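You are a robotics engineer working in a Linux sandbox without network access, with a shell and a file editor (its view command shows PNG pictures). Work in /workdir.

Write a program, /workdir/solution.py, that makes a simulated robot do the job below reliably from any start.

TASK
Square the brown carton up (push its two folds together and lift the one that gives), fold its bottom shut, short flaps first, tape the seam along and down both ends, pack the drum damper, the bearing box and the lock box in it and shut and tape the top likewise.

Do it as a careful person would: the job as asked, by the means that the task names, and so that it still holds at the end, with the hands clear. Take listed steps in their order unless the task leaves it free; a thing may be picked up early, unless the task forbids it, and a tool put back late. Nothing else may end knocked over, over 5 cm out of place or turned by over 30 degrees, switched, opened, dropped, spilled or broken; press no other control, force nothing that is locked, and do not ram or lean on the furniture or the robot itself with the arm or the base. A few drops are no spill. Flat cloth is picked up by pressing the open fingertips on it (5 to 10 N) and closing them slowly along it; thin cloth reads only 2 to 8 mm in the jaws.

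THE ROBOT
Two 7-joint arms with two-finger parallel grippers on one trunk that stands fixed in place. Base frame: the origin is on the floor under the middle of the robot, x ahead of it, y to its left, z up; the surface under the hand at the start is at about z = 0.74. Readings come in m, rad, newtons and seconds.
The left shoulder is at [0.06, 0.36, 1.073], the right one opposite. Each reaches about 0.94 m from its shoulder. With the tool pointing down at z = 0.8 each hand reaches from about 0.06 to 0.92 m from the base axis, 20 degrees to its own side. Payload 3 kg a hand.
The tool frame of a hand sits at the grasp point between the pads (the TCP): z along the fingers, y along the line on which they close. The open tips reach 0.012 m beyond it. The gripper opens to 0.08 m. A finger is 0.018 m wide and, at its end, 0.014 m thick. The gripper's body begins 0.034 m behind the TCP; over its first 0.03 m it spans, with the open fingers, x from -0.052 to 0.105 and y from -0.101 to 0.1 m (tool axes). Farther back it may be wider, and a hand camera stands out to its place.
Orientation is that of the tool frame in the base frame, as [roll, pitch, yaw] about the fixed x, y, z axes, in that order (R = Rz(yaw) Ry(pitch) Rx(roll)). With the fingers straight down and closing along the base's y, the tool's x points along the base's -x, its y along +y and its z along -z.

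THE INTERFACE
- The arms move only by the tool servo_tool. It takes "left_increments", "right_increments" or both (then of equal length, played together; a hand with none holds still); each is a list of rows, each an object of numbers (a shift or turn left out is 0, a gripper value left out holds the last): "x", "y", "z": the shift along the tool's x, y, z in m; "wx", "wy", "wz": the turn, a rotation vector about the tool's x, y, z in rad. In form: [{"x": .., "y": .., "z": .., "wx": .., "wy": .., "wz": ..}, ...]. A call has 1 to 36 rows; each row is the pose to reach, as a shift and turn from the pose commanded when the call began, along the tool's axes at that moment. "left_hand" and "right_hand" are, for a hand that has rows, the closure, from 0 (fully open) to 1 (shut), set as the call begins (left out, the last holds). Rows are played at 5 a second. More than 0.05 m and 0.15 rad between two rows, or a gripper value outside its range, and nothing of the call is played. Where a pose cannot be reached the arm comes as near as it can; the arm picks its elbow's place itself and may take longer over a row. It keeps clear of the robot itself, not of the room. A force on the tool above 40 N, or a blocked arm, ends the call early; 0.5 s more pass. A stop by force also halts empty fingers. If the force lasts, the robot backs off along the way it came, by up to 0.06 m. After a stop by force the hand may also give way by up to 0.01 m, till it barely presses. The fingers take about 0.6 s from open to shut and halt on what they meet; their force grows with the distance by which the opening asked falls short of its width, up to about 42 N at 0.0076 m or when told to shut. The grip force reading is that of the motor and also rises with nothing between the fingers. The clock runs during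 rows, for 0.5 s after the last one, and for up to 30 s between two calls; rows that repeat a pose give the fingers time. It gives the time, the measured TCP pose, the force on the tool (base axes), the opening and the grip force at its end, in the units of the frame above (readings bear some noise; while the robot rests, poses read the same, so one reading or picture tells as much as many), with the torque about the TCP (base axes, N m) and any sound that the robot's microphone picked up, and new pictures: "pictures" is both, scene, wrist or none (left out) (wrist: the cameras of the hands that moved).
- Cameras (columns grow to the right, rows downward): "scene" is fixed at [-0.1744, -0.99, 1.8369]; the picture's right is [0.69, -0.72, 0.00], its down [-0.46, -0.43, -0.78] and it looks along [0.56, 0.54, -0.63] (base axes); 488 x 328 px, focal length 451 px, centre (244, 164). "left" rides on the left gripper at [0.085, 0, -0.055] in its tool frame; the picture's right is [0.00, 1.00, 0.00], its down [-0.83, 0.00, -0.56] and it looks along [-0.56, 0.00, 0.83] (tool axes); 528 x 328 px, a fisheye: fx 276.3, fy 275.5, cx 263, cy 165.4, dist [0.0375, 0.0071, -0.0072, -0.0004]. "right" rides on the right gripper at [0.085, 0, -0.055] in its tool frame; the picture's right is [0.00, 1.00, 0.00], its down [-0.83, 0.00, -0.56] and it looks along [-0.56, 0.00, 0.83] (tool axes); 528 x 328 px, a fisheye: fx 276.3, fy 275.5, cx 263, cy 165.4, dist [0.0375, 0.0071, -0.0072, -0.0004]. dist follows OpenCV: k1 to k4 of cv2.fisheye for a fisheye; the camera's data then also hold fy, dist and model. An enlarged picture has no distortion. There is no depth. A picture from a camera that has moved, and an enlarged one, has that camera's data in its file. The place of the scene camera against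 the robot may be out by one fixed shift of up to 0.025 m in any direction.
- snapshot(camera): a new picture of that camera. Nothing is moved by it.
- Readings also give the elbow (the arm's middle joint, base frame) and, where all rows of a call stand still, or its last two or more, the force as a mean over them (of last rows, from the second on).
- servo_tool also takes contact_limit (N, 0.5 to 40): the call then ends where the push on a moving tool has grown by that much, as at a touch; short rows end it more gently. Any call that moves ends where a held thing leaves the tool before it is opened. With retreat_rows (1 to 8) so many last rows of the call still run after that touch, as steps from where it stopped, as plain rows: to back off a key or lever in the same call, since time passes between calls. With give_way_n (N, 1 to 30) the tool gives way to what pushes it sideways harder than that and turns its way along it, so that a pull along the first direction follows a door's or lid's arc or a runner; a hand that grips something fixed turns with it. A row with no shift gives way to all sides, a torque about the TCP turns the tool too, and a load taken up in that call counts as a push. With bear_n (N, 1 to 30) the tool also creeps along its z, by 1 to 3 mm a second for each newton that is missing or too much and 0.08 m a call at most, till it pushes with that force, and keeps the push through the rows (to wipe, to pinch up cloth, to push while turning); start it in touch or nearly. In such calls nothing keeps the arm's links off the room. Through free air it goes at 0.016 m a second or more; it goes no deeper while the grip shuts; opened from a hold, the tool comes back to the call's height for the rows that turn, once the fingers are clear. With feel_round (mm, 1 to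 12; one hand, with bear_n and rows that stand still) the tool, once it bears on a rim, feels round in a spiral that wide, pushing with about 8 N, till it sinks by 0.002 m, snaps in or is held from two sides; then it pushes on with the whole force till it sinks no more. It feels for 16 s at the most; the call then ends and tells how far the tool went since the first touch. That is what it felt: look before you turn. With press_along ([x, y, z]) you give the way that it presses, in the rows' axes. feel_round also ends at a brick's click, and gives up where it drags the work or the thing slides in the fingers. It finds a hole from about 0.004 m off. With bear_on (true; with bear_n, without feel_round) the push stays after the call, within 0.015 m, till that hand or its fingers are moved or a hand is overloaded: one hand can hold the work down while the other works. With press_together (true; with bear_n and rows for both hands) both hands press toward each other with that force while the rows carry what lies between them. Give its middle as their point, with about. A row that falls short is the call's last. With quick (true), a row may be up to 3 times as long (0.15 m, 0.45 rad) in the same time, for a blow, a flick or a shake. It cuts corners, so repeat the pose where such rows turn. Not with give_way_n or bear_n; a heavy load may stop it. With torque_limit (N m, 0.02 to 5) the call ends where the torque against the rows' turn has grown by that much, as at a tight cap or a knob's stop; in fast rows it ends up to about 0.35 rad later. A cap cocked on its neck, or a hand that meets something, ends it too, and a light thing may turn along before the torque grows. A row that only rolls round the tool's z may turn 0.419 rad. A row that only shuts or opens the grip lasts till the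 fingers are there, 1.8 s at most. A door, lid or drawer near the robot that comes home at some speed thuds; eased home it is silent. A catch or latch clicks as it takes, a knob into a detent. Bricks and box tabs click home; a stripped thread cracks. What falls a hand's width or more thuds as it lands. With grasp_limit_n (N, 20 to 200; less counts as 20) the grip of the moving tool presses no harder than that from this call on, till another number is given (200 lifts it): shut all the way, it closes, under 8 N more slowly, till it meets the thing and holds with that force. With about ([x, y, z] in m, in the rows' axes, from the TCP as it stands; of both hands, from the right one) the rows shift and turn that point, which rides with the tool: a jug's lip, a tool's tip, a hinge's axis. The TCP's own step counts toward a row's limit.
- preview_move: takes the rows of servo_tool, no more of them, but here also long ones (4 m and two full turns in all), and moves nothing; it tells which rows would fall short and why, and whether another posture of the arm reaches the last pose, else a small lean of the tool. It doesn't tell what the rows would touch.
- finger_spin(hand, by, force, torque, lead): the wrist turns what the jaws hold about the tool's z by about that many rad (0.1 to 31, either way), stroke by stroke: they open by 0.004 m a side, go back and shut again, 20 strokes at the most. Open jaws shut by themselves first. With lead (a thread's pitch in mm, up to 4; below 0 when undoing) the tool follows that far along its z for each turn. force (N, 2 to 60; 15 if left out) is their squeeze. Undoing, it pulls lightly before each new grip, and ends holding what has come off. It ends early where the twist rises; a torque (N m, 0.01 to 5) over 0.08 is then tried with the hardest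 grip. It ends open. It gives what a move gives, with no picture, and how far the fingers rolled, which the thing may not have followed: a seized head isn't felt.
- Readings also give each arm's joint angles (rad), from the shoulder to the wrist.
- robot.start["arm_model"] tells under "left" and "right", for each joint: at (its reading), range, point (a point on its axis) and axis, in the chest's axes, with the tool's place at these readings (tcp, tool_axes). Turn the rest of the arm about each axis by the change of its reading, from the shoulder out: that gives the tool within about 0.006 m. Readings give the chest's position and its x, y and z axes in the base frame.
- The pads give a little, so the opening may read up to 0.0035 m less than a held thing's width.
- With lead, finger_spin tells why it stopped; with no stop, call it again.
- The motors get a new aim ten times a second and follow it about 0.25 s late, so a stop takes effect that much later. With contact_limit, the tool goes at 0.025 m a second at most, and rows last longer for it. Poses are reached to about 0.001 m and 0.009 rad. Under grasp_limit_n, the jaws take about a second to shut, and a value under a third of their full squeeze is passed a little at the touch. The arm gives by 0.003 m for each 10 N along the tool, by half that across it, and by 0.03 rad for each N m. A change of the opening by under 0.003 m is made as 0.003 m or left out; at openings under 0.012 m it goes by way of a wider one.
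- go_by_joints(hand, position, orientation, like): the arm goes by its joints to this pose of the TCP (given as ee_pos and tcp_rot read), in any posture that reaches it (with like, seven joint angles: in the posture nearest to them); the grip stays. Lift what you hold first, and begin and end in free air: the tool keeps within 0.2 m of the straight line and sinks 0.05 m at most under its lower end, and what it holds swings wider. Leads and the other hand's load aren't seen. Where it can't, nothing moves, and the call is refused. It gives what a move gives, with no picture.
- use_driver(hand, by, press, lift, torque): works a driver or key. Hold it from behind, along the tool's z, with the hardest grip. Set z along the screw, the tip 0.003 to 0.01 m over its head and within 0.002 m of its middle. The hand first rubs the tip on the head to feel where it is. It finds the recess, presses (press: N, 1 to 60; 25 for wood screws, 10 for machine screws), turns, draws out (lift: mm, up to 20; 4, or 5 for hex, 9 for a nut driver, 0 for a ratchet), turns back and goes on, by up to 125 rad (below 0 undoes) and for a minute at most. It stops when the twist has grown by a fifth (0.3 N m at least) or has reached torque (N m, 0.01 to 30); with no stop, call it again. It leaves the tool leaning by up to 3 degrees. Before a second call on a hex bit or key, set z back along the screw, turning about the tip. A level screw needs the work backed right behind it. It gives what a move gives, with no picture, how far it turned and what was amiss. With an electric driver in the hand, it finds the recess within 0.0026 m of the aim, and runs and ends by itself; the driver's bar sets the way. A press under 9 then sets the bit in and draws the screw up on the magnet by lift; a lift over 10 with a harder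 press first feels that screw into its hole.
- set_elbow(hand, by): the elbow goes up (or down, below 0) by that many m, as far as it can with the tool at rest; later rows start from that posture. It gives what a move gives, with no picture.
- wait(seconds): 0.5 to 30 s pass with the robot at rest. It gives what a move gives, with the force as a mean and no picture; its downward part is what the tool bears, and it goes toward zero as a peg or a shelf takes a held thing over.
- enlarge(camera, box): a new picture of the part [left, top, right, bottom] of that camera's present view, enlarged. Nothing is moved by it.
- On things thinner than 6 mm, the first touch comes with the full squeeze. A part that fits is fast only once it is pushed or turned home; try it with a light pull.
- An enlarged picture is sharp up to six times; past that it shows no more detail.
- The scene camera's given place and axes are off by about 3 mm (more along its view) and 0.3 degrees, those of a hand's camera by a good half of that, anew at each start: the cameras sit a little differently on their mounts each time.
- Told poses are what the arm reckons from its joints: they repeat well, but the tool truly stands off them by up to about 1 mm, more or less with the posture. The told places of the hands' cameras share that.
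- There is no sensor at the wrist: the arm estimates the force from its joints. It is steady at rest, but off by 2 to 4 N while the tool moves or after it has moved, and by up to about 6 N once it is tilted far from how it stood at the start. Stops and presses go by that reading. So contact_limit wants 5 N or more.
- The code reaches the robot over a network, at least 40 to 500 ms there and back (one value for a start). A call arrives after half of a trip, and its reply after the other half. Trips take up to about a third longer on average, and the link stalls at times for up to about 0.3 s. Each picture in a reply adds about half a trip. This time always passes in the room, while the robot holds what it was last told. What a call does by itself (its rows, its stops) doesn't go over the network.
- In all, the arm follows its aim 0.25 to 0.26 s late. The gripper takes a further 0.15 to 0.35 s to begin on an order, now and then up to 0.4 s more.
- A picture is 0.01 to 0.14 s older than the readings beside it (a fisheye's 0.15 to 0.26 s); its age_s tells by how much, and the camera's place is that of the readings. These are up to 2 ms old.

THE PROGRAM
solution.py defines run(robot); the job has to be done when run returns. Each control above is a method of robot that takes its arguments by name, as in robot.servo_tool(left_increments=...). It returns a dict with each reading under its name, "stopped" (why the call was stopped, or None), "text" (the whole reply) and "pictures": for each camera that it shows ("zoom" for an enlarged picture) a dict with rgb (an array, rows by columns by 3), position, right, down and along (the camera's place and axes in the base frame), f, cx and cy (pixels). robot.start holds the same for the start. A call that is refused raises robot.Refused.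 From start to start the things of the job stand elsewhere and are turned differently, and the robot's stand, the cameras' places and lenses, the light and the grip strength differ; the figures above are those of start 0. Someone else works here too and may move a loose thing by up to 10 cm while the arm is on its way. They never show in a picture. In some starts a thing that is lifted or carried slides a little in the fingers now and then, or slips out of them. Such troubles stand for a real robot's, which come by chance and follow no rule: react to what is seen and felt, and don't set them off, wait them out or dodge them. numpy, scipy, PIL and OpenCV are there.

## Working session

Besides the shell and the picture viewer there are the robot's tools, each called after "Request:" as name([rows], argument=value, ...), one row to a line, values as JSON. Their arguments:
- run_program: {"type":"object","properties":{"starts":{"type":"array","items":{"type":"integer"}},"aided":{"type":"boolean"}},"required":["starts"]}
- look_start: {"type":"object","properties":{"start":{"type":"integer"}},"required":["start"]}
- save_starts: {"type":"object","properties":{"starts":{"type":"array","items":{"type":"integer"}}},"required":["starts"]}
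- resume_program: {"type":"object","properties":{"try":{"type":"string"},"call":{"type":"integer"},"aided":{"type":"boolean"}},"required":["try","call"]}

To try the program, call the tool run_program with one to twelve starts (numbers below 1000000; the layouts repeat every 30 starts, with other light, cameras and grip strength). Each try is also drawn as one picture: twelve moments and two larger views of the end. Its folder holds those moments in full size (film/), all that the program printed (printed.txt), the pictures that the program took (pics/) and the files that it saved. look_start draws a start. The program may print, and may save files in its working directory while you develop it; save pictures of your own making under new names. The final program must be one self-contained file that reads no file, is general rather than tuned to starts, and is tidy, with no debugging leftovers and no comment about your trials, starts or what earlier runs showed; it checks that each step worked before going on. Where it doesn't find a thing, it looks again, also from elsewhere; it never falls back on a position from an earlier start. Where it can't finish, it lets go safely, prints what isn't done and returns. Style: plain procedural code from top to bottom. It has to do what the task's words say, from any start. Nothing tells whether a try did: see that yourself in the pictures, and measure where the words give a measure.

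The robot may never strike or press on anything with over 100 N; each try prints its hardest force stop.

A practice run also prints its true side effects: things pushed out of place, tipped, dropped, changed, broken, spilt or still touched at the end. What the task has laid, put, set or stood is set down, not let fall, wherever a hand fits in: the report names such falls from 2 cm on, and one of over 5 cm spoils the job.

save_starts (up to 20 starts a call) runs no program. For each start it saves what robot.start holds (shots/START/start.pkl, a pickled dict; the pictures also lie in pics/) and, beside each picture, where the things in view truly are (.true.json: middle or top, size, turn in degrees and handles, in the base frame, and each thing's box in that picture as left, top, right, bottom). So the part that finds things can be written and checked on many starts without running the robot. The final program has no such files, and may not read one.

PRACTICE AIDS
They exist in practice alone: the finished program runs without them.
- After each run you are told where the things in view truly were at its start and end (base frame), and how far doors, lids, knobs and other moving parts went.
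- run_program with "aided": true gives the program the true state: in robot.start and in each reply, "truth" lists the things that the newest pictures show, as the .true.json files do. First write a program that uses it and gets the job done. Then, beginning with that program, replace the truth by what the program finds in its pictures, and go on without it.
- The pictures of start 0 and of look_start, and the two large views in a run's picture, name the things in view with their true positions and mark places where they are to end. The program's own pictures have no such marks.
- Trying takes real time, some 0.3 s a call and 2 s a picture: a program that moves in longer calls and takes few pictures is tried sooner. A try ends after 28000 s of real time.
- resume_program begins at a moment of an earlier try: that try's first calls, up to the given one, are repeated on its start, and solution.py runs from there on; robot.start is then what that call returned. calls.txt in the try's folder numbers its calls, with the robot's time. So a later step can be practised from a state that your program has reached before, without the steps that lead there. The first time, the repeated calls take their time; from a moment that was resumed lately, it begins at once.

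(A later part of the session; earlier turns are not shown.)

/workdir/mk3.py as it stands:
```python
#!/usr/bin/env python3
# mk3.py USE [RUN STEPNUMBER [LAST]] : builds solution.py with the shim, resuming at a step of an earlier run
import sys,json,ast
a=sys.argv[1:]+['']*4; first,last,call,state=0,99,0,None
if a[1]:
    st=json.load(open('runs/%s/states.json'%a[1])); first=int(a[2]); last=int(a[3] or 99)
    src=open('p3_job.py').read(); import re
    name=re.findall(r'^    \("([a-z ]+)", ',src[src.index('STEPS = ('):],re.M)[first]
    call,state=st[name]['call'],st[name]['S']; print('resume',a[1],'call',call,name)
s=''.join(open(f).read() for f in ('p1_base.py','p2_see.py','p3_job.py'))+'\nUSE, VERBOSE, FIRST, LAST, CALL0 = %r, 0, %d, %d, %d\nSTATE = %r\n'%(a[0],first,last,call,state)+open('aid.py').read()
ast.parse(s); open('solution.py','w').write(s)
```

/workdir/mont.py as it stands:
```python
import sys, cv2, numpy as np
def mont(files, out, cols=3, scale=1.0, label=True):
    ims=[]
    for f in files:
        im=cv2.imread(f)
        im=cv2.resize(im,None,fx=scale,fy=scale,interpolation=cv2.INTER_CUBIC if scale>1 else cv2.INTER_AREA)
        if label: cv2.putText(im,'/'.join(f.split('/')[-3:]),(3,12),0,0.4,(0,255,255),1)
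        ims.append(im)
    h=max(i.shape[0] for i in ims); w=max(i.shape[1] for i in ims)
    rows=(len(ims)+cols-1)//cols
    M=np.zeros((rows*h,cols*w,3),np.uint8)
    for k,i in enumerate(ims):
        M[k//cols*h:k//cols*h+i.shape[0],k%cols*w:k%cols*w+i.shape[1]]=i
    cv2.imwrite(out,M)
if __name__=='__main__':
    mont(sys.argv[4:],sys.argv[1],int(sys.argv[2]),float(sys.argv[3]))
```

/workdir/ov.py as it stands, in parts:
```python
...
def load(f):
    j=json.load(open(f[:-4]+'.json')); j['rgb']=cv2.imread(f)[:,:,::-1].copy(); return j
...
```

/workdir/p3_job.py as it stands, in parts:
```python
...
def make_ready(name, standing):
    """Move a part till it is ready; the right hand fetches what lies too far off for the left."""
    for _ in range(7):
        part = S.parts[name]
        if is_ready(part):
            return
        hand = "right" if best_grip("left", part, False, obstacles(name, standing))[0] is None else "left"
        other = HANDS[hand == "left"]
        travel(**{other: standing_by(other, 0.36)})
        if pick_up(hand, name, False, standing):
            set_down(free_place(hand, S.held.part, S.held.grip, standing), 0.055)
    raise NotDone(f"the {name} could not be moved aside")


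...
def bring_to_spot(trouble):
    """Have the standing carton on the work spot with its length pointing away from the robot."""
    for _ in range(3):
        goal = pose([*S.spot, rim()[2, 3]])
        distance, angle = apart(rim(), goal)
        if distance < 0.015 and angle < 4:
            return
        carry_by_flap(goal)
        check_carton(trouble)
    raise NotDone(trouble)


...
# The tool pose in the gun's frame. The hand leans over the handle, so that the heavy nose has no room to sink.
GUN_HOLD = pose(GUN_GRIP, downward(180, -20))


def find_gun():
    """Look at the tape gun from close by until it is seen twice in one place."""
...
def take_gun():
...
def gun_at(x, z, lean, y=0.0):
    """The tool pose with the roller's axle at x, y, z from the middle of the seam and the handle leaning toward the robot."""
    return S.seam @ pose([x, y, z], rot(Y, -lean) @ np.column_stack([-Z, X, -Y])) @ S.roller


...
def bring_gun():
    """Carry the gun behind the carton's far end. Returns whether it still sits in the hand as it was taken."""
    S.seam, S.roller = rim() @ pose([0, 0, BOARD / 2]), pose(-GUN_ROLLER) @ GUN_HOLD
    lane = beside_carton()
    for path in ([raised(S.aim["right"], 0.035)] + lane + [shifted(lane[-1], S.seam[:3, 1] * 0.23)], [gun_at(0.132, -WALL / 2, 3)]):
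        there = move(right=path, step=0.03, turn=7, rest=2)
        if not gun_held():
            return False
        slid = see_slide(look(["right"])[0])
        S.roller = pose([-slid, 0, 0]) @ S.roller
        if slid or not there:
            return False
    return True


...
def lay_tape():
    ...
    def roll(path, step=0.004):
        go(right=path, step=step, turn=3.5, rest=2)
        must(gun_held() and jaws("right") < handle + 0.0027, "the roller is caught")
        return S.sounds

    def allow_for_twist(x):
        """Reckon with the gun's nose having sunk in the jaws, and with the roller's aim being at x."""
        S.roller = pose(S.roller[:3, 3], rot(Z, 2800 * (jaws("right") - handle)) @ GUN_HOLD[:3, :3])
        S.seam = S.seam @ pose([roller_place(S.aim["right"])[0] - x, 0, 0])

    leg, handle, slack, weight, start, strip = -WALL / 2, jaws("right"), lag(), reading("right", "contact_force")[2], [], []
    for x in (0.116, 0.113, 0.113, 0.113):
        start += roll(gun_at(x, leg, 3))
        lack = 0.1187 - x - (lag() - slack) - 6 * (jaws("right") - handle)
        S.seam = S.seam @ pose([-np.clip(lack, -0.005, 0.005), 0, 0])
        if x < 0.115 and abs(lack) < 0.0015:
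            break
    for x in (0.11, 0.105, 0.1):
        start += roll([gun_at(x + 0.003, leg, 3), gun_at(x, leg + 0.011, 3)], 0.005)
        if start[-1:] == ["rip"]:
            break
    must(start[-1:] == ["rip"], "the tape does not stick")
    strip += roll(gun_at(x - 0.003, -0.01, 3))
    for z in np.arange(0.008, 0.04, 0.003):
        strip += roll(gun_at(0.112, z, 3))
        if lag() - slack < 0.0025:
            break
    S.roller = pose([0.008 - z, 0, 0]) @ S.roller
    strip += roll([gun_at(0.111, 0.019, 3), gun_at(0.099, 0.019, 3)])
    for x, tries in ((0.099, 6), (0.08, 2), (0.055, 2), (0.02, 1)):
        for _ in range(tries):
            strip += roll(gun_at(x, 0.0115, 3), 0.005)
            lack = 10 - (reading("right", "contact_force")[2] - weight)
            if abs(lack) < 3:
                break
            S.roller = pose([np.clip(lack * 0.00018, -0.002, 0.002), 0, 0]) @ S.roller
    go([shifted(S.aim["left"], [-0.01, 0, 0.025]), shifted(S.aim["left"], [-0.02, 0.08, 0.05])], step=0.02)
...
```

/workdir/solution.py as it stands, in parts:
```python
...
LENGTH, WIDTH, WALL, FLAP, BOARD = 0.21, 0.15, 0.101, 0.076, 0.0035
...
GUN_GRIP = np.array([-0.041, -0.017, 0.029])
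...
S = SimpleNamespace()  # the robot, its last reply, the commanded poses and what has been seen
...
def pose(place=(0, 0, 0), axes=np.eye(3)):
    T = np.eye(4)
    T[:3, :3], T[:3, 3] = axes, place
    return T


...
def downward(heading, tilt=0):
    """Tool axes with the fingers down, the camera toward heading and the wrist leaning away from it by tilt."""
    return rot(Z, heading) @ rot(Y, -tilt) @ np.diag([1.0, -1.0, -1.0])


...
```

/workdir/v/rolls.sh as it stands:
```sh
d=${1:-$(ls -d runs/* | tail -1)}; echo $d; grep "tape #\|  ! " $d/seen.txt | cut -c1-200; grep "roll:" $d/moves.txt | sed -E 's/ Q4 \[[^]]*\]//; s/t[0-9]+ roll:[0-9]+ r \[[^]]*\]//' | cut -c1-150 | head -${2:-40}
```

```bash
cd /workdir && cat gun.py | head -30; ls runs/067_start71/pics | head -30; ls v
```

```text
GRIP=pose([-0.043,-0.017,0.030],DOWN)       # tool in gun frame (origin on the table)
ROLLER=np.array([0.141,-0.0505,0.029])
def gun_tool(p,lean,B=np.eye(4)):
    R=rot(Y,-lean)@np.array([-Z,X,-Y]).T
    return B@pose(p,R)@pose(-ROLLER)@GRIP
def roller(): return (measured('right')@inv(GRIP)@pose(ROLLER))[:3,3]
def gun_truth(F=np.eye(4)):
    g=S.seen.get('red tape gun')
    if g:
        T=inv(measured('right')); c=at(T,g['centre']); h=at(T,g['handles'][0])
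        print('   gun in tool: centre',c.round(4),'handle',h.round(4), 'roller',at(inv(F),roller()).round(4),[t for n,t in S.seen.items() if 'tape' in n and 'gun' not in n])
def peek(P,half=45):
    pic=S.scene; u,v=project(pic,P); h,w=pic['rgb'].shape[:2]
    u=np.clip(u,half*1.4,w-half*1.4); v=np.clip(v,half,h-half)
    return keep(S.robot.enlarge(camera='scene',box=[int(u-half*1.4),int(v-half),int(u+half*1.4),int(v+half)]))['pictures']['zoom']
def real_roller(F):
    g=S.seen.get('red tape gun')
    if not g: return
    T=measured('right'); c=at(inv(T),g['centre']); h=at(inv(T),g['handles'][0]); d=h-c
    a=np.degrees(np.arctan2(d[1],d[0])-np.arctan2(-0.0177,0.0938))
    r=at(inv(F)@T@pose(R=rot(Z,a))@inv(GRIP),ROLLER)
    print('   turn in grip %.1f'%a,'roller',r.round(4),'told',at(inv(F),roller()).round(4))
171_right.json
171_right.png
177_right.json
177_right.png
179_right.json
179_right.png
181_right.json
181_right.png
183_right.json
183_right.png
185_right.json
185_right.png
194_right.json
194_right.png
196_right.json
196_right.png
198_right.json
198_right.png
207_right.json
207_right.png
211_left.json
211_left.png
212_right.json
212_right.png
230_right.json
230_right.png
236_right.json
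236_right.png
238_right.json
238_right.png
a.png
b.png
edges.py
far.py
fore.py
lean.py
legs.png
legs.py
m.png
mover.py
near.py
onend.py
p2_055.py
p3_055.py
rolls.sh
seg.sh
sizes.py
sq.py
tapestat.py
```

```bash
cd /workdir && python3 -c "
import cv2
a=cv2.imread('runs/067_start71/pics/171_right.png'); print(a.shape)
cv2.imwrite('m.png',cv2.resize(a[20:260,130:400],None,fx=3.5,fy=3.5,interpolation=cv2.INTER_CUBIC))"
```

```text
(328, 528, 3)
```

View /workdir/m.png

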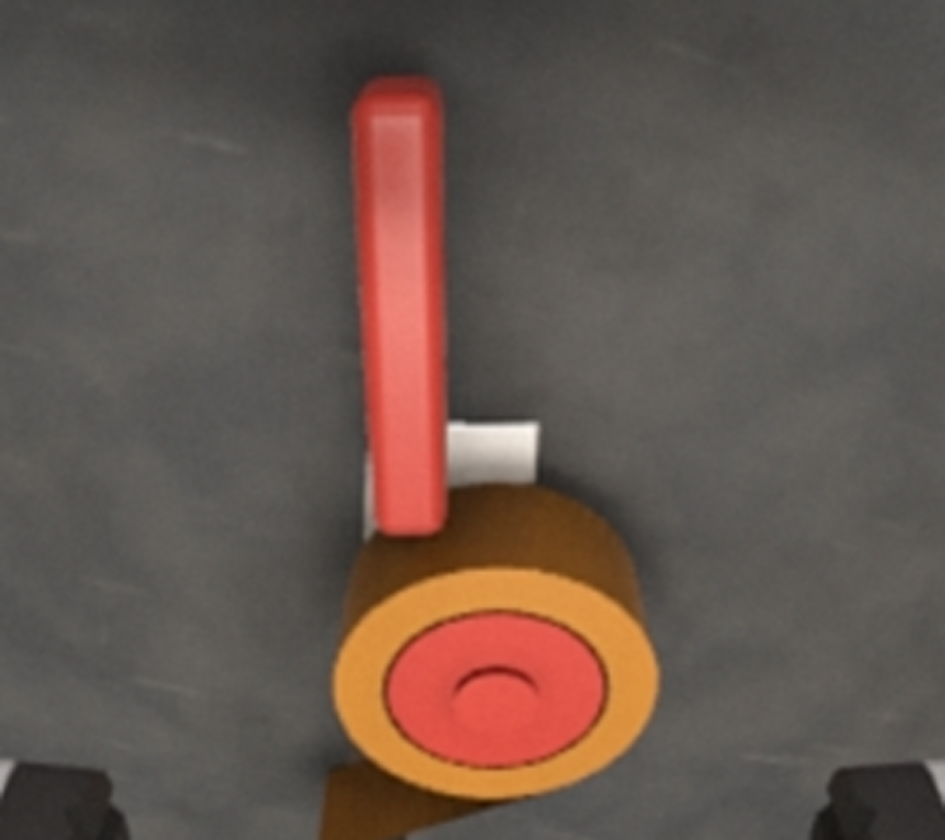

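```bash
cd /workdir && python3 - <<'E'
import cv2,json,numpy as np,glob
exec(open('p1_base.py').read()+open('p2_see.py').read())
ims=[]
for f in ['runs/063_start71/pics/002_right','runs/067_start71/pics/171_right']:
    fs=glob.glob(f+'.json') or sorted(glob.glob(f.rsplit('/',1)[0]+'/*right.json'))[1:2]
    p=json.load(open(fs[0])); print(fs[0],list(p))
E
ls runs/063_start71/pics | head -6; grep gun runs/063_start71/seen.txt | head -3; sed -n 1,25p ov.py
```

```text
runs/063_start71/pics/004_right.json ['position', 'right', 'down', 'along', 'f', 'cx', 'cy', 'fy', 'dist', 'model', 'age_s']
runs/067_start71/pics/171_right.json ['position', 'right', 'down', 'along', 'f', 'cx', 'cy', 'fy', 'dist', 'model', 'age_s']
000_left.json
000_left.png
000_right.json
000_right.png
000_scene.json
000_scene.png
   gun #4 None | ([0.816, -0.489], 16)
   gun #139 None | ([0.818, -0.487], 17)
   gun #170 true [0.818, -0.486] 17 err [-0.7, 0.4] mm 0.2 deg
import json,glob,sys
from lib import *
def load(f):
    j=json.load(open(f[:-4]+'.json')); j['rgb']=cv2.imread(f)[:,:,::-1].copy(); return j
def project(pic,P):
    d=(np.asarray(P,float)-pic['position'])@np.array([pic['right'],pic['down'],pic['along']]).T
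    if pic.get('model')=='fisheye':
        r=np.hypot(d[...,0],d[...,1]); t=np.arctan2(r,d[...,2]); k=pic['dist']
        s=t*(1+k[0]*t**2+k[1]*t**4+k[2]*t**6+k[3]*t**8)/np.maximum(r,1e-9)
    else: s=1/d[...,2]
    return np.stack([pic['cx']+pic['f']*d[...,0]*s,pic['cy']+pic.get('fy',pic['f'])*d[...,1]*s],-1)
def plane(pic,o,u,v,ur,vr,res):
    a=np.arange(*ur,res); b=np.arange(*vr,res)
    P=np.array(o)+a[None,:,None]*np.array(u)+b[:,None,None]*np.array(v)
    m=project(pic,P).astype(np.float32)-0.5
    return cv2.remap(pic['rgb'],m[...,0],m[...,1],cv2.INTER_LINEAR)
def grid(im,ur,vr,res,g=0.02):
    im=im.copy(); o=im.copy()
    for x in np.arange(np.ceil(ur[0]/g),ur[1]/g)*g:
        c=int(round((x-ur[0])/res)); cv2.line(o,(c,0),(c,9999),(255,255,0),1); cv2.putText(im,'%d'%round(x*1000),(c+1,10),0,0.3,(0,255,255))
    for y in np.arange(np.ceil(vr[0]/g),vr[1]/g)*g:
        c=int(round((y-vr[0])/res)); cv2.line(o,(0,c),(9999,c),(255,255,0),1); cv2.putText(im,'%d'%round(y*1000),(1,c-1),0,0.3,(0,255,255))
    return cv2.addWeighted(im,0.75,o,0.25,0)
```

```bash
cd /workdir && cp p3_job.py v/p3_068.py && python3 - <<'E'
s=open('p3_job.py').read()
s=s.replace('''GUN_HOLD = pose(GUN_GRIP, downward(180, -20))
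''','''GUN_HOLD = pose(GUN_GRIP, downward(180, -20))
# On the far end the handle leans over the carton, so that the gun's weight helps to press the roller on.
CLIMBING_LEAN = 18
''')
s=s.replace("[gun_at(0.132, -WALL / 2, 3)]","[gun_at(0.132, -WALL / 2, CLIMBING_LEAN)]")
s=s.replace("start += roll(gun_at(x, leg, 3))","start += roll(gun_at(x, leg, CLIMBING_LEAN))")
s=s.replace('''    for x in (0.11, 0.105, 0.1):
        start += roll([gun_at(x + 0.003, leg, 3), gun_at(x, leg + 0.011, 3)], 0.005)''','''    for x in (0.11, 0.106, 0.102, 0.098, 0.094):
        start += roll([gun_at(x + 0.003, leg, CLIMBING_LEAN), gun_at(x, leg + 0.011, CLIMBING_LEAN)], 0.005)''')
s=s.replace("strip += roll(gun_at(x - 0.003, -0.01, 3))","strip += roll(gun_at(x - 0.003, -0.01, CLIMBING_LEAN))")
s=s.replace("strip += roll(gun_at(0.112, z, 3))","strip += roll(gun_at(0.112, z, CLIMBING_LEAN))")
s=s.replace("strip += roll([gun_at(0.111, 0.019, 3), gun_at(0.099, 0.019, 3)])","strip += roll([gun_at(0.111, 0.019, CLIMBING_LEAN), gun_at(0.099, 0.019, 3)])")
open('p3_job.py','w').write(s)
E
python3 mk3.py all 063_start71 5 6 && cat >> solution.py <<'E'

_lay = lay_tape
def lay_tape():
    S.robot.enlarge(camera='scene', box=[170, 90, 330, 200])
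    _lay()
E
```

```text
resume 063_start71 call 135 taping the bottom
```

Request:
resume_program(try="063_start71", call=135, aided=true)

```text
start 71: the program ran to its end; ended at 1014 s after 416 calls; force stops 0; side effects: none; picture: runs/069_start71/film.png
truly, at the start (base frame, m): brown carton middle [0.717, -0.159, 0.742], turned -111.0 degrees; drum damper middle [0.785, 0.017, 0.753], turned -6.0 degrees; brown carton inside top [0.675, -0.143, 0.818], turned -111.0 degrees; bearing box middle [0.704, 0.188, 0.752], turned -74.0 degrees; lock box middle [0.861, 0.111, 0.759], turned -16.0 degrees; brown carton back bottom flap middle [0.581, -0.268, 0.751], turned to 0.0 degrees (shut 90.0, open 0.0); brown carton right bottom flap middle [0.574, -0.298, 0.744], turned to -0.0 degrees (shut 90.0, open 0.0); brown carton back wall middle [0.664, -0.299, 0.751], turned to 178.0 degrees (shut 90.0, open 0.0); brown carton right wall middle [0.654, -0.328, 0.744], turned to 2.0 degrees (shut 90.0, open 0.0); brown carton front bottom flap middle [0.634, -0.128, 0.742], turned to 0.0 degrees (shut 90.0, open 0.0); brown carton back top flap middle [0.747, -0.331, 0.751], turned to 0.0 degrees (shut 90.0, open 0.0); brown carton right top flap middle [0.733, -0.357, 0.744], turned to -0.0 degrees (shut 90.0, open 0.0); brown carton left bottom flap middle [0.648, -0.101, 0.748], turned to 0.0 degrees (shut 90.0, open 0.0); brown carton left wall middle [0.728, -0.131, 0.748], turned to 2.0 degrees (shut 90.0, open 0.0); brown carton front top flap middle [0.8, -0.19, 0.742], turned to 0.0 degrees (shut 90.0, open 0.0); brown carton left top flap middle [0.807, -0.161, 0.748], turned to 0.0 degrees (shut 90.0, open 0.0)
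truly, at the end (base frame, m): brown carton middle [0.643, 0.001, 0.866], turned 179.0 degrees; drum damper middle [0.722, 0.301, 0.753], turned 0.0 degrees; brown carton inside top [0.642, -0.075, 0.911], turned 179.0 degrees; bearing box middle [0.721, 0.211, 0.752], turned -90.0 degrees; lock box middle [0.721, 0.391, 0.759], turned 0.0 degrees; brown carton right bottom flap middle [0.574, -0.075, 0.915], turned to 87.3 degrees (shut 90.0, open 0.0); brown carton back bottom flap middle [0.641, -0.122, 0.94], turned to 52.5 degrees (shut 90.0, open 0.0); brown carton front bottom flap middle [0.643, -0.029, 0.94], turned to 52.4 degrees (shut 90.0, open 0.0); brown carton right wall middle [0.535, -0.074, 0.866], turned to 89.7 degrees (shut 90.0, open 0.0); brown carton left bottom flap middle [0.711, -0.076, 0.915], turned to 87.3 degrees (shut 90.0, open 0.0); brown carton back wall middle [0.641, -0.152, 0.866], turned to 90.3 degrees (shut 90.0, open 0.0); brown carton left wall middle [0.749, -0.077, 0.866], turned to 89.7 degrees (shut 90.0, open 0.0); brown carton right top flap middle [0.535, -0.074, 0.782], turned to -0.0 degrees (shut 90.0, open 0.0); brown carton back top flap middle [0.641, -0.152, 0.778], turned to -0.2 degrees (shut 90.0, open 0.0); brown carton front top flap middle [0.643, 0.0, 0.778], turned to 1.4 degrees (shut 90.0, open 0.0); brown carton left top flap middle [0.749, -0.077, 0.782], turned to -0.0 degrees (shut 90.0, open 0.0)
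truly, parts that move: brown carton back bottom flap turns from 90 (shut) to 0 (open) degrees: 0 at the start, 0 to 90.3 on the way, 52.5 at the end; brown carton right bottom flap turns from 90 (shut) to 0 (open) degrees: -0 at the start, -0 to 90 on the way, 87.3 at the end; brown carton back wall turns from 90 (shut) to 0 (open) degrees: 178 at the start, 90.3 to 178 on the way, 90.3 at the end; brown carton right wall turns from 90 (shut) to 0 (open) degrees: 2 at the start, 2 to 89.7 on the way, 89.7 at the end; brown carton front bottom flap turns from 90 (shut) to 0 (open) degrees: 0 at the start, 0 to 90.3 on the way, 52.4 at the end; brown carton back top flap turns from 90 (shut) to 0 (open) degrees: 0 at the start, -0.2 to 2 on the way, -0.2 at the end; brown carton right top flap turns from 90 (shut) to 0 (open) degrees: -0 at the start, -0 to -0 on the way, -0 at the end; brown carton left bottom flap turns from 90 (shut) to 0 (open) degrees: 0 at the start, 0 to 90 on the way, 87.3 at the end
Taping the bottom anew: the tape does not stick.
Taping the bottom anew: the tape does not stick.
Taping the bottom anew: the tape does not stick.
Taping the bottom anew: the tape does not stick.
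Taping the bottom anew: the tape does not stick.
Taping the bottom anew: the tape does not stick.
Taping the bottom anew: the tape does not stick.
Stopped: the tape does not hold the bottom shut. Not done: taping the bottom.
```

```bash
cd /workdir && v/rolls.sh runs/069_start71 20; ls runs/069_start71/pics | grep -i -E "zoom|scene" | head
```

```text
runs/069_start71
#155  F[3.1, -0.9, -4.1] w0.0220 aim [116.0, -50.5] lag [4.3, 2.3] L10
#156  F[3.1, -0.9, -3.9] w0.0220 aim [113.0, -50.5] lag [4.3, 2.3] L10
#157  F[2.9, -1.3, -5.8] w0.0220 aim [110.0, -39.5] lag [4.3, 1.3] L11
#158  F[3.7, -0.8, -4.7] w0.0224 aim [106.0, -39.5] lag [4.9, 1.5] L11
#159  F[3.6, -0.4, -5.2] w0.0229 aim [102.0, -39.5] lag [5.0, 1.4] L11
#160  F[3.3, -0.8, -5.1] w0.0234 aim [98.0, -39.5] lag [5.0, 2.6] L10
#161  F[4.6, -0.6, -5.2] w0.0239 aim [94.0, -39.5] lag [5.2, 2.5] L10
#214  F[6.4, 0.1, -3.4] w0.0220 aim [116.0, -50.5] lag [4.3, 2.1] L14
#215  F[6.5, 0.0, -3.3] w0.0220 aim [113.0, -50.5] lag [4.1, 2.1] L14
#216  F[4.4, -0.8, -3.7] w0.0220 aim [110.0, -39.5] lag [4.2, 1.5] L14
#217  F[4.1, -1.1, -5.4] w0.0225 aim [106.0, -39.5] lag [4.6, 2.0] L12
#218  F[4.6, -2.4, -4.4] w0.0229 aim [102.0, -39.5] lag [4.8, 1.6] L12
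#219  F[5.4, -1.0, -5.2] w0.0234 aim [98.0, -39.5] lag [4.7, 2.2] L13
#220  F[4.8, -2.0, -5.9] w0.0241 aim [94.0, -39.5] lag [4.4, 1.8] L12
#274  F[3.2, -0.3, -2.7] w0.0220 aim [116.0, -50.5] lag [5.4, -0.9] L12
#275  F[3.1, -0.4, -2.6] w0.0220 aim [113.0, -50.5] lag [5.4, -0.8] L12
#276  F[4.0, -0.7, -5.1] w0.0220 aim [110.0, -39.5] lag [5.7, -1.1] L12
#277  F[3.3, -0.9, -4.7] w0.0224 aim [106.0, -39.5] lag [6.8, -0.3] L12
#278  F[3.7, 0.2, -4.7] w0.0227 aim [102.0, -39.5] lag [6.7, -0.5] L12
#279  F[4.6, 0.2, -5.1] w0.0233 aim [98.0, -39.5] lag [6.9, -0.8] L13
187_zoom.json
187_zoom.png
252_zoom.json
252_zoom.png
316_zoom.json
316_zoom.png
378_zoom.json
378_zoom.png
441_zoom.json
441_zoom.png
```

```bash
cd /workdir && python3 mont.py m.png 1 1.6 runs/069_start71/pics/187_zoom.png; sed -n '/bring_gun/p' runs/069_start71/moves.txt | head -2 | cut -c1-170; grep -n "roll:" runs/069_start71/moves.txt | head -3 | cut -c1-170
```

```text
#143 t284 bring_gun:1266 r [0.8102, -0.0636, 0.9805] F[-2.0, -1.0, -5.0] w0.0220
#145 t285 bring_gun:1266 r [0.8098, -0.0633, 0.981] F[-1.0, -1.0, -5.0] w0.0220
12:#155 t292 roll:1301 r [0.7488, -0.0622, 1.0534] F[3.1, -0.9, -4.1] w0.0220 aim [116.0, -50.5] lag [4.3, 2.3] L10
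13:#156 t293 roll:1301 r [0.7488, -0.0621, 1.0534] F[3.1, -0.9, -3.9] w0.0220 aim [113.0, -50.5] lag [4.3, 2.3] L10
14:#157 t295 roll:1301 r [0.7456, -0.0629, 1.0634] F[2.9, -1.3, -5.8] w0.0220 aim [110.0, -39.5] lag [4.3, 1.3] L11
```

View /workdir/m.png

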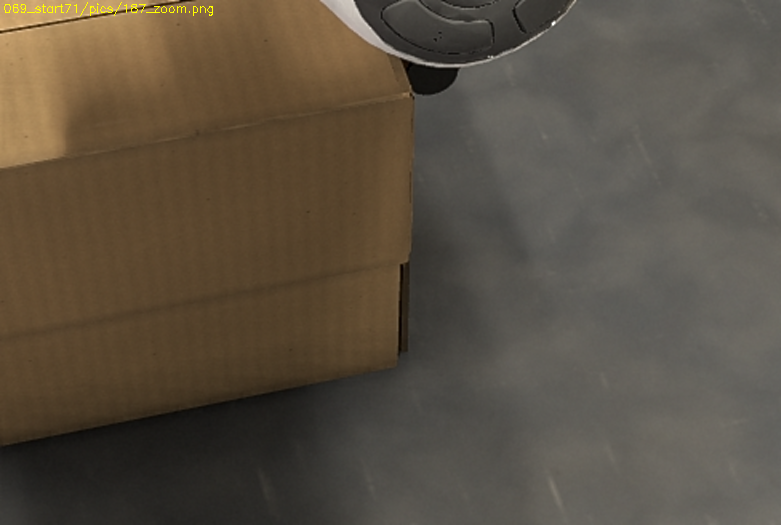

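```bash
cd /workdir && cp v/p3_068.py p3_job.py && python3 - <<'E'
s=open('p3_job.py').read()
s=s.replace("[gun_at(0.132, -WALL / 2, 3)]","[gun_at(0.132, -WALL / 2, 7)]")
s=s.replace("start += roll(gun_at(x, leg, 3))","start += roll(gun_at(x, leg, 7))")
s=s.replace('''    for x in (0.11, 0.105, 0.1):
        start += roll([gun_at(x + 0.003, leg, 3), gun_at(x, leg + 0.011, 3)], 0.005)''','''    for x in (0.11, 0.106, 0.102, 0.098, 0.094):
        start += roll([gun_at(x + 0.002, leg + 0.002, 7), gun_at(x, leg + 0.01, 7)], 0.005)''')
s=s.replace("strip += roll(gun_at(x - 0.003, -0.01, 3))","strip += roll(gun_at(x - 0.003, -0.01, 17))")
s=s.replace("strip += roll(gun_at(0.112, z, 3))","strip += roll(gun_at(0.112, z, 10))")
open('p3_job.py','w').write(s)
E
python3 mk3.py all 063_start71 5 6 && sed -i 's/    for _ in range(7):\n        take_gun/XX/' solution.py && python3 - <<'E'
s=open('/workdir/solution.py').read()
s=s.replace('''    for _ in range(7):
        take_gun()''','''    for _ in range(3):
        take_gun()''')
open('/workdir/solution.py','w').write(s)
E
```

```text
resume 063_start71 call 135 taping the bottom
```

Request:
resume_program(try="063_start71", call=135, aided=true)

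```text
start 71: the program ran to its end; ended at 410 s after 76 calls; force stops 0; side effects: none; picture: runs/070_start71/film.png
truly, at the start (base frame, m): brown carton middle [0.717, -0.159, 0.742], turned -111.0 degrees; drum damper middle [0.785, 0.017, 0.753], turned -6.0 degrees; brown carton inside top [0.675, -0.143, 0.818], turned -111.0 degrees; bearing box middle [0.704, 0.188, 0.752], turned -74.0 degrees; lock box middle [0.861, 0.111, 0.759], turned -16.0 degrees; brown carton back bottom flap middle [0.581, -0.268, 0.751], turned to 0.0 degrees (shut 90.0, open 0.0); brown carton right bottom flap middle [0.574, -0.298, 0.744], turned to -0.0 degrees (shut 90.0, open 0.0); brown carton back wall middle [0.664, -0.299, 0.751], turned to 178.0 degrees (shut 90.0, open 0.0); brown carton right wall middle [0.654, -0.328, 0.744], turned to 2.0 degrees (shut 90.0, open 0.0); brown carton front bottom flap middle [0.634, -0.128, 0.742], turned to 0.0 degrees (shut 90.0, open 0.0); brown carton back top flap middle [0.747, -0.331, 0.751], turned to 0.0 degrees (shut 90.0, open 0.0); brown carton right top flap middle [0.733, -0.357, 0.744], turned to -0.0 degrees (shut 90.0, open 0.0); brown carton left bottom flap middle [0.648, -0.101, 0.748], turned to 0.0 degrees (shut 90.0, open 0.0); brown carton left wall middle [0.728, -0.131, 0.748], turned to 2.0 degrees (shut 90.0, open 0.0); brown carton front top flap middle [0.8, -0.19, 0.742], turned to 0.0 degrees (shut 90.0, open 0.0); brown carton left top flap middle [0.807, -0.161, 0.748], turned to 0.0 degrees (shut 90.0, open 0.0)
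truly, at the end (base frame, m): brown carton middle [0.658, 0.009, 0.866], turned 180.0 degrees; drum damper middle [0.722, 0.301, 0.753], turned 0.0 degrees; brown carton inside top [0.657, -0.068, 0.911], turned 180.0 degrees; bearing box middle [0.721, 0.211, 0.752], turned -90.0 degrees; lock box middle [0.721, 0.391, 0.759], turned 0.0 degrees; brown carton back bottom flap middle [0.656, -0.106, 0.917], turned to 89.9 degrees (shut 90.0, open 0.0); brown carton front bottom flap middle [0.657, -0.029, 0.917], turned to 90.2 degrees (shut 90.0, open 0.0); brown carton back wall middle [0.656, -0.144, 0.866], turned to 90.5 degrees (shut 90.0, open 0.0); brown carton right bottom flap middle [0.588, -0.068, 0.913], turned to 89.9 degrees (shut 90.0, open 0.0); brown carton left bottom flap middle [0.726, -0.068, 0.913], turned to 89.9 degrees (shut 90.0, open 0.0); brown carton right wall middle [0.55, -0.068, 0.866], turned to 89.5 degrees (shut 90.0, open 0.0); brown carton left wall middle [0.764, -0.068, 0.866], turned to 89.5 degrees (shut 90.0, open 0.0); brown carton back top flap middle [0.656, -0.144, 0.778], turned to 1.4 degrees (shut 90.0, open 0.0); brown carton front top flap middle [0.658, 0.008, 0.778], turned to 1.9 degrees (shut 90.0, open 0.0); brown carton right top flap middle [0.55, -0.067, 0.782], turned to -0.0 degrees (shut 90.0, open 0.0); brown carton left top flap middle [0.764, -0.068, 0.782], turned to 0.0 degrees (shut 90.0, open 0.0)
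truly, parts that move: brown carton back bottom flap turns from 90 (shut) to 0 (open) degrees: 0 at the start, 0 to 90.3 on the way, 89.9 at the end; brown carton right bottom flap turns from 90 (shut) to 0 (open) degrees: -0 at the start, -0 to 90 on the way, 89.9 at the end; brown carton back wall turns from 90 (shut) to 0 (open) degrees: 178 at the start, 90.4 to 178 on the way, 90.5 at the end; brown carton right wall turns from 90 (shut) to 0 (open) degrees: 2 at the start, 2 to 89.6 on the way, 89.5 at the end; brown carton front bottom flap turns from 90 (shut) to 0 (open) degrees: 0 at the start, 0 to 90.3 on the way, 90.2 at the end; brown carton back top flap turns from 90 (shut) to 0 (open) degrees: 0 at the start, 0 to 1.6 on the way, 1.4 at the end; brown carton right top flap turns from 90 (shut) to 0 (open) degrees: -0 at the start, -0 to -0 on the way, -0 at the end; brown carton left bottom flap turns from 90 (shut) to 0 (open) degrees: 0 at the start, 0 to 90 on the way, 89.9 at the end
The carton is packed and taped at the bottom and the top.
```

```bash
cd /workdir && v/rolls.sh "" 36
```

```text
runs/070_start71
   tape #211 True ###############............. ###############............. 
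#154  F[1.3, -0.4, -4.3] w0.0220 aim [116.0, -50.5] lag [2.8, 1.0] L10
#155  F[2.9, -0.9, -4.1] w0.0220 aim [113.0, -50.5] lag [4.4, 1.4] L10
#156  F[2.3, -1.1, -4.5] w0.0222 aim [110.0, -40.5] lag [4.0, 0.6] L10
#157  F[2.9, -0.7, -5.6] w0.0226 aim [106.0, -40.5] lag [4.4, 1.0] L11
#158  F[1.3, -1.3, -4.1] w0.0230 aim [102.0, -40.5] lag [4.2, 1.0] L11
#159  F[2.9, 0.7, -5.5] w0.0234 aim [98.0, -40.5] lag [4.8, 1.0] L11 heard: rip
#160  F[4.6, -0.3, -4.9] w0.0238 aim [95.0, -10.0] lag [3.8, 2.2] L10 heard: rip, rip
#161  F[-3.6, -0.1, -4.5] w0.0220 aim [112.0, 8.0] lag [-1.2, 1.1] L9
#162  F[0.0, -1.1, -4.0] w0.0220 aim [99.0, 19.0] lag [-1.3, 0.7] L8
#163  F[-0.5, -1.5, 0.6] w0.0220 aim [99.0, 11.5] lag [-1.4, 2.5] L8
#164  F[-0.8, -1.2, 3.6] w0.0220 aim [99.0, 11.5] lag [-1.4, 3.2] L8 heard: rip
#165  F[2.2, -0.4, 3.9] w0.0220 aim [80.0, 11.5] lag [-1.6, 3.2] L8 heard: rip
#166  F[1.9, -1.0, 4.5] w0.0220 aim [55.0, 11.5] lag [-1.5, 3.3] L8 heard: rip
#167  F[-0.1, -0.8, 5.6] w0.0220 aim [20.0, 11.5] lag [-1.2, 3.2] L8 heard: rip
#171  F[1.3, -1.9, 5.3] w0.0220 aim [-34.5, 10.8] lag [1.2, 3.9] L14 heard: rip, rip, rip
#172  F[0.8, -0.1, 4.0] w0.0220 aim [-100.0, 10.0] lag [0.6, 3.3] L14 heard: rip, rip, rip, rip
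#173  F[0.2, -1.0, -3.0] w0.0220 aim [-128.0, -12.0] lag [-1.1, 0.3] L14
#174  F[-3.9, -0.5, -3.6] w0.0220 aim [-124.0, -12.0] lag [-2.0, -0.1] L14
#175  F[-5.2, -0.7, -2.9] w0.0222 aim [-121.0, -12.0] lag [-2.6, -0.3] L13 heard: rip
#176  F[-5.5, -0.2, -2.0] w0.0224 aim [-117.5, -34.5] lag [-4.2, -2.1] L13 heard: rip
#177  F[-6.3, -1.4, -0.9] w0.0229 aim [-116.5, -50.5] lag [-3.5, -1.6] L12
#178  F[-1.0, -1.7, -4.4] w0.0235 aim [-118.5, -50.5] lag [-0.9, 0.5] L13
#179  F[-2.2, -1.3, -4.9] w0.0234 aim [-117.5, -50.5] lag [-0.7, 1.5] L13
#180  F[-4.3, -0.8, -5.0] w0.0234 aim [-116.0, -50.5] lag [-2.6, -0.1] L13 heard: snap
```

```bash
cd /workdir && python3 mk3.py all
```

```text
(no output)
```

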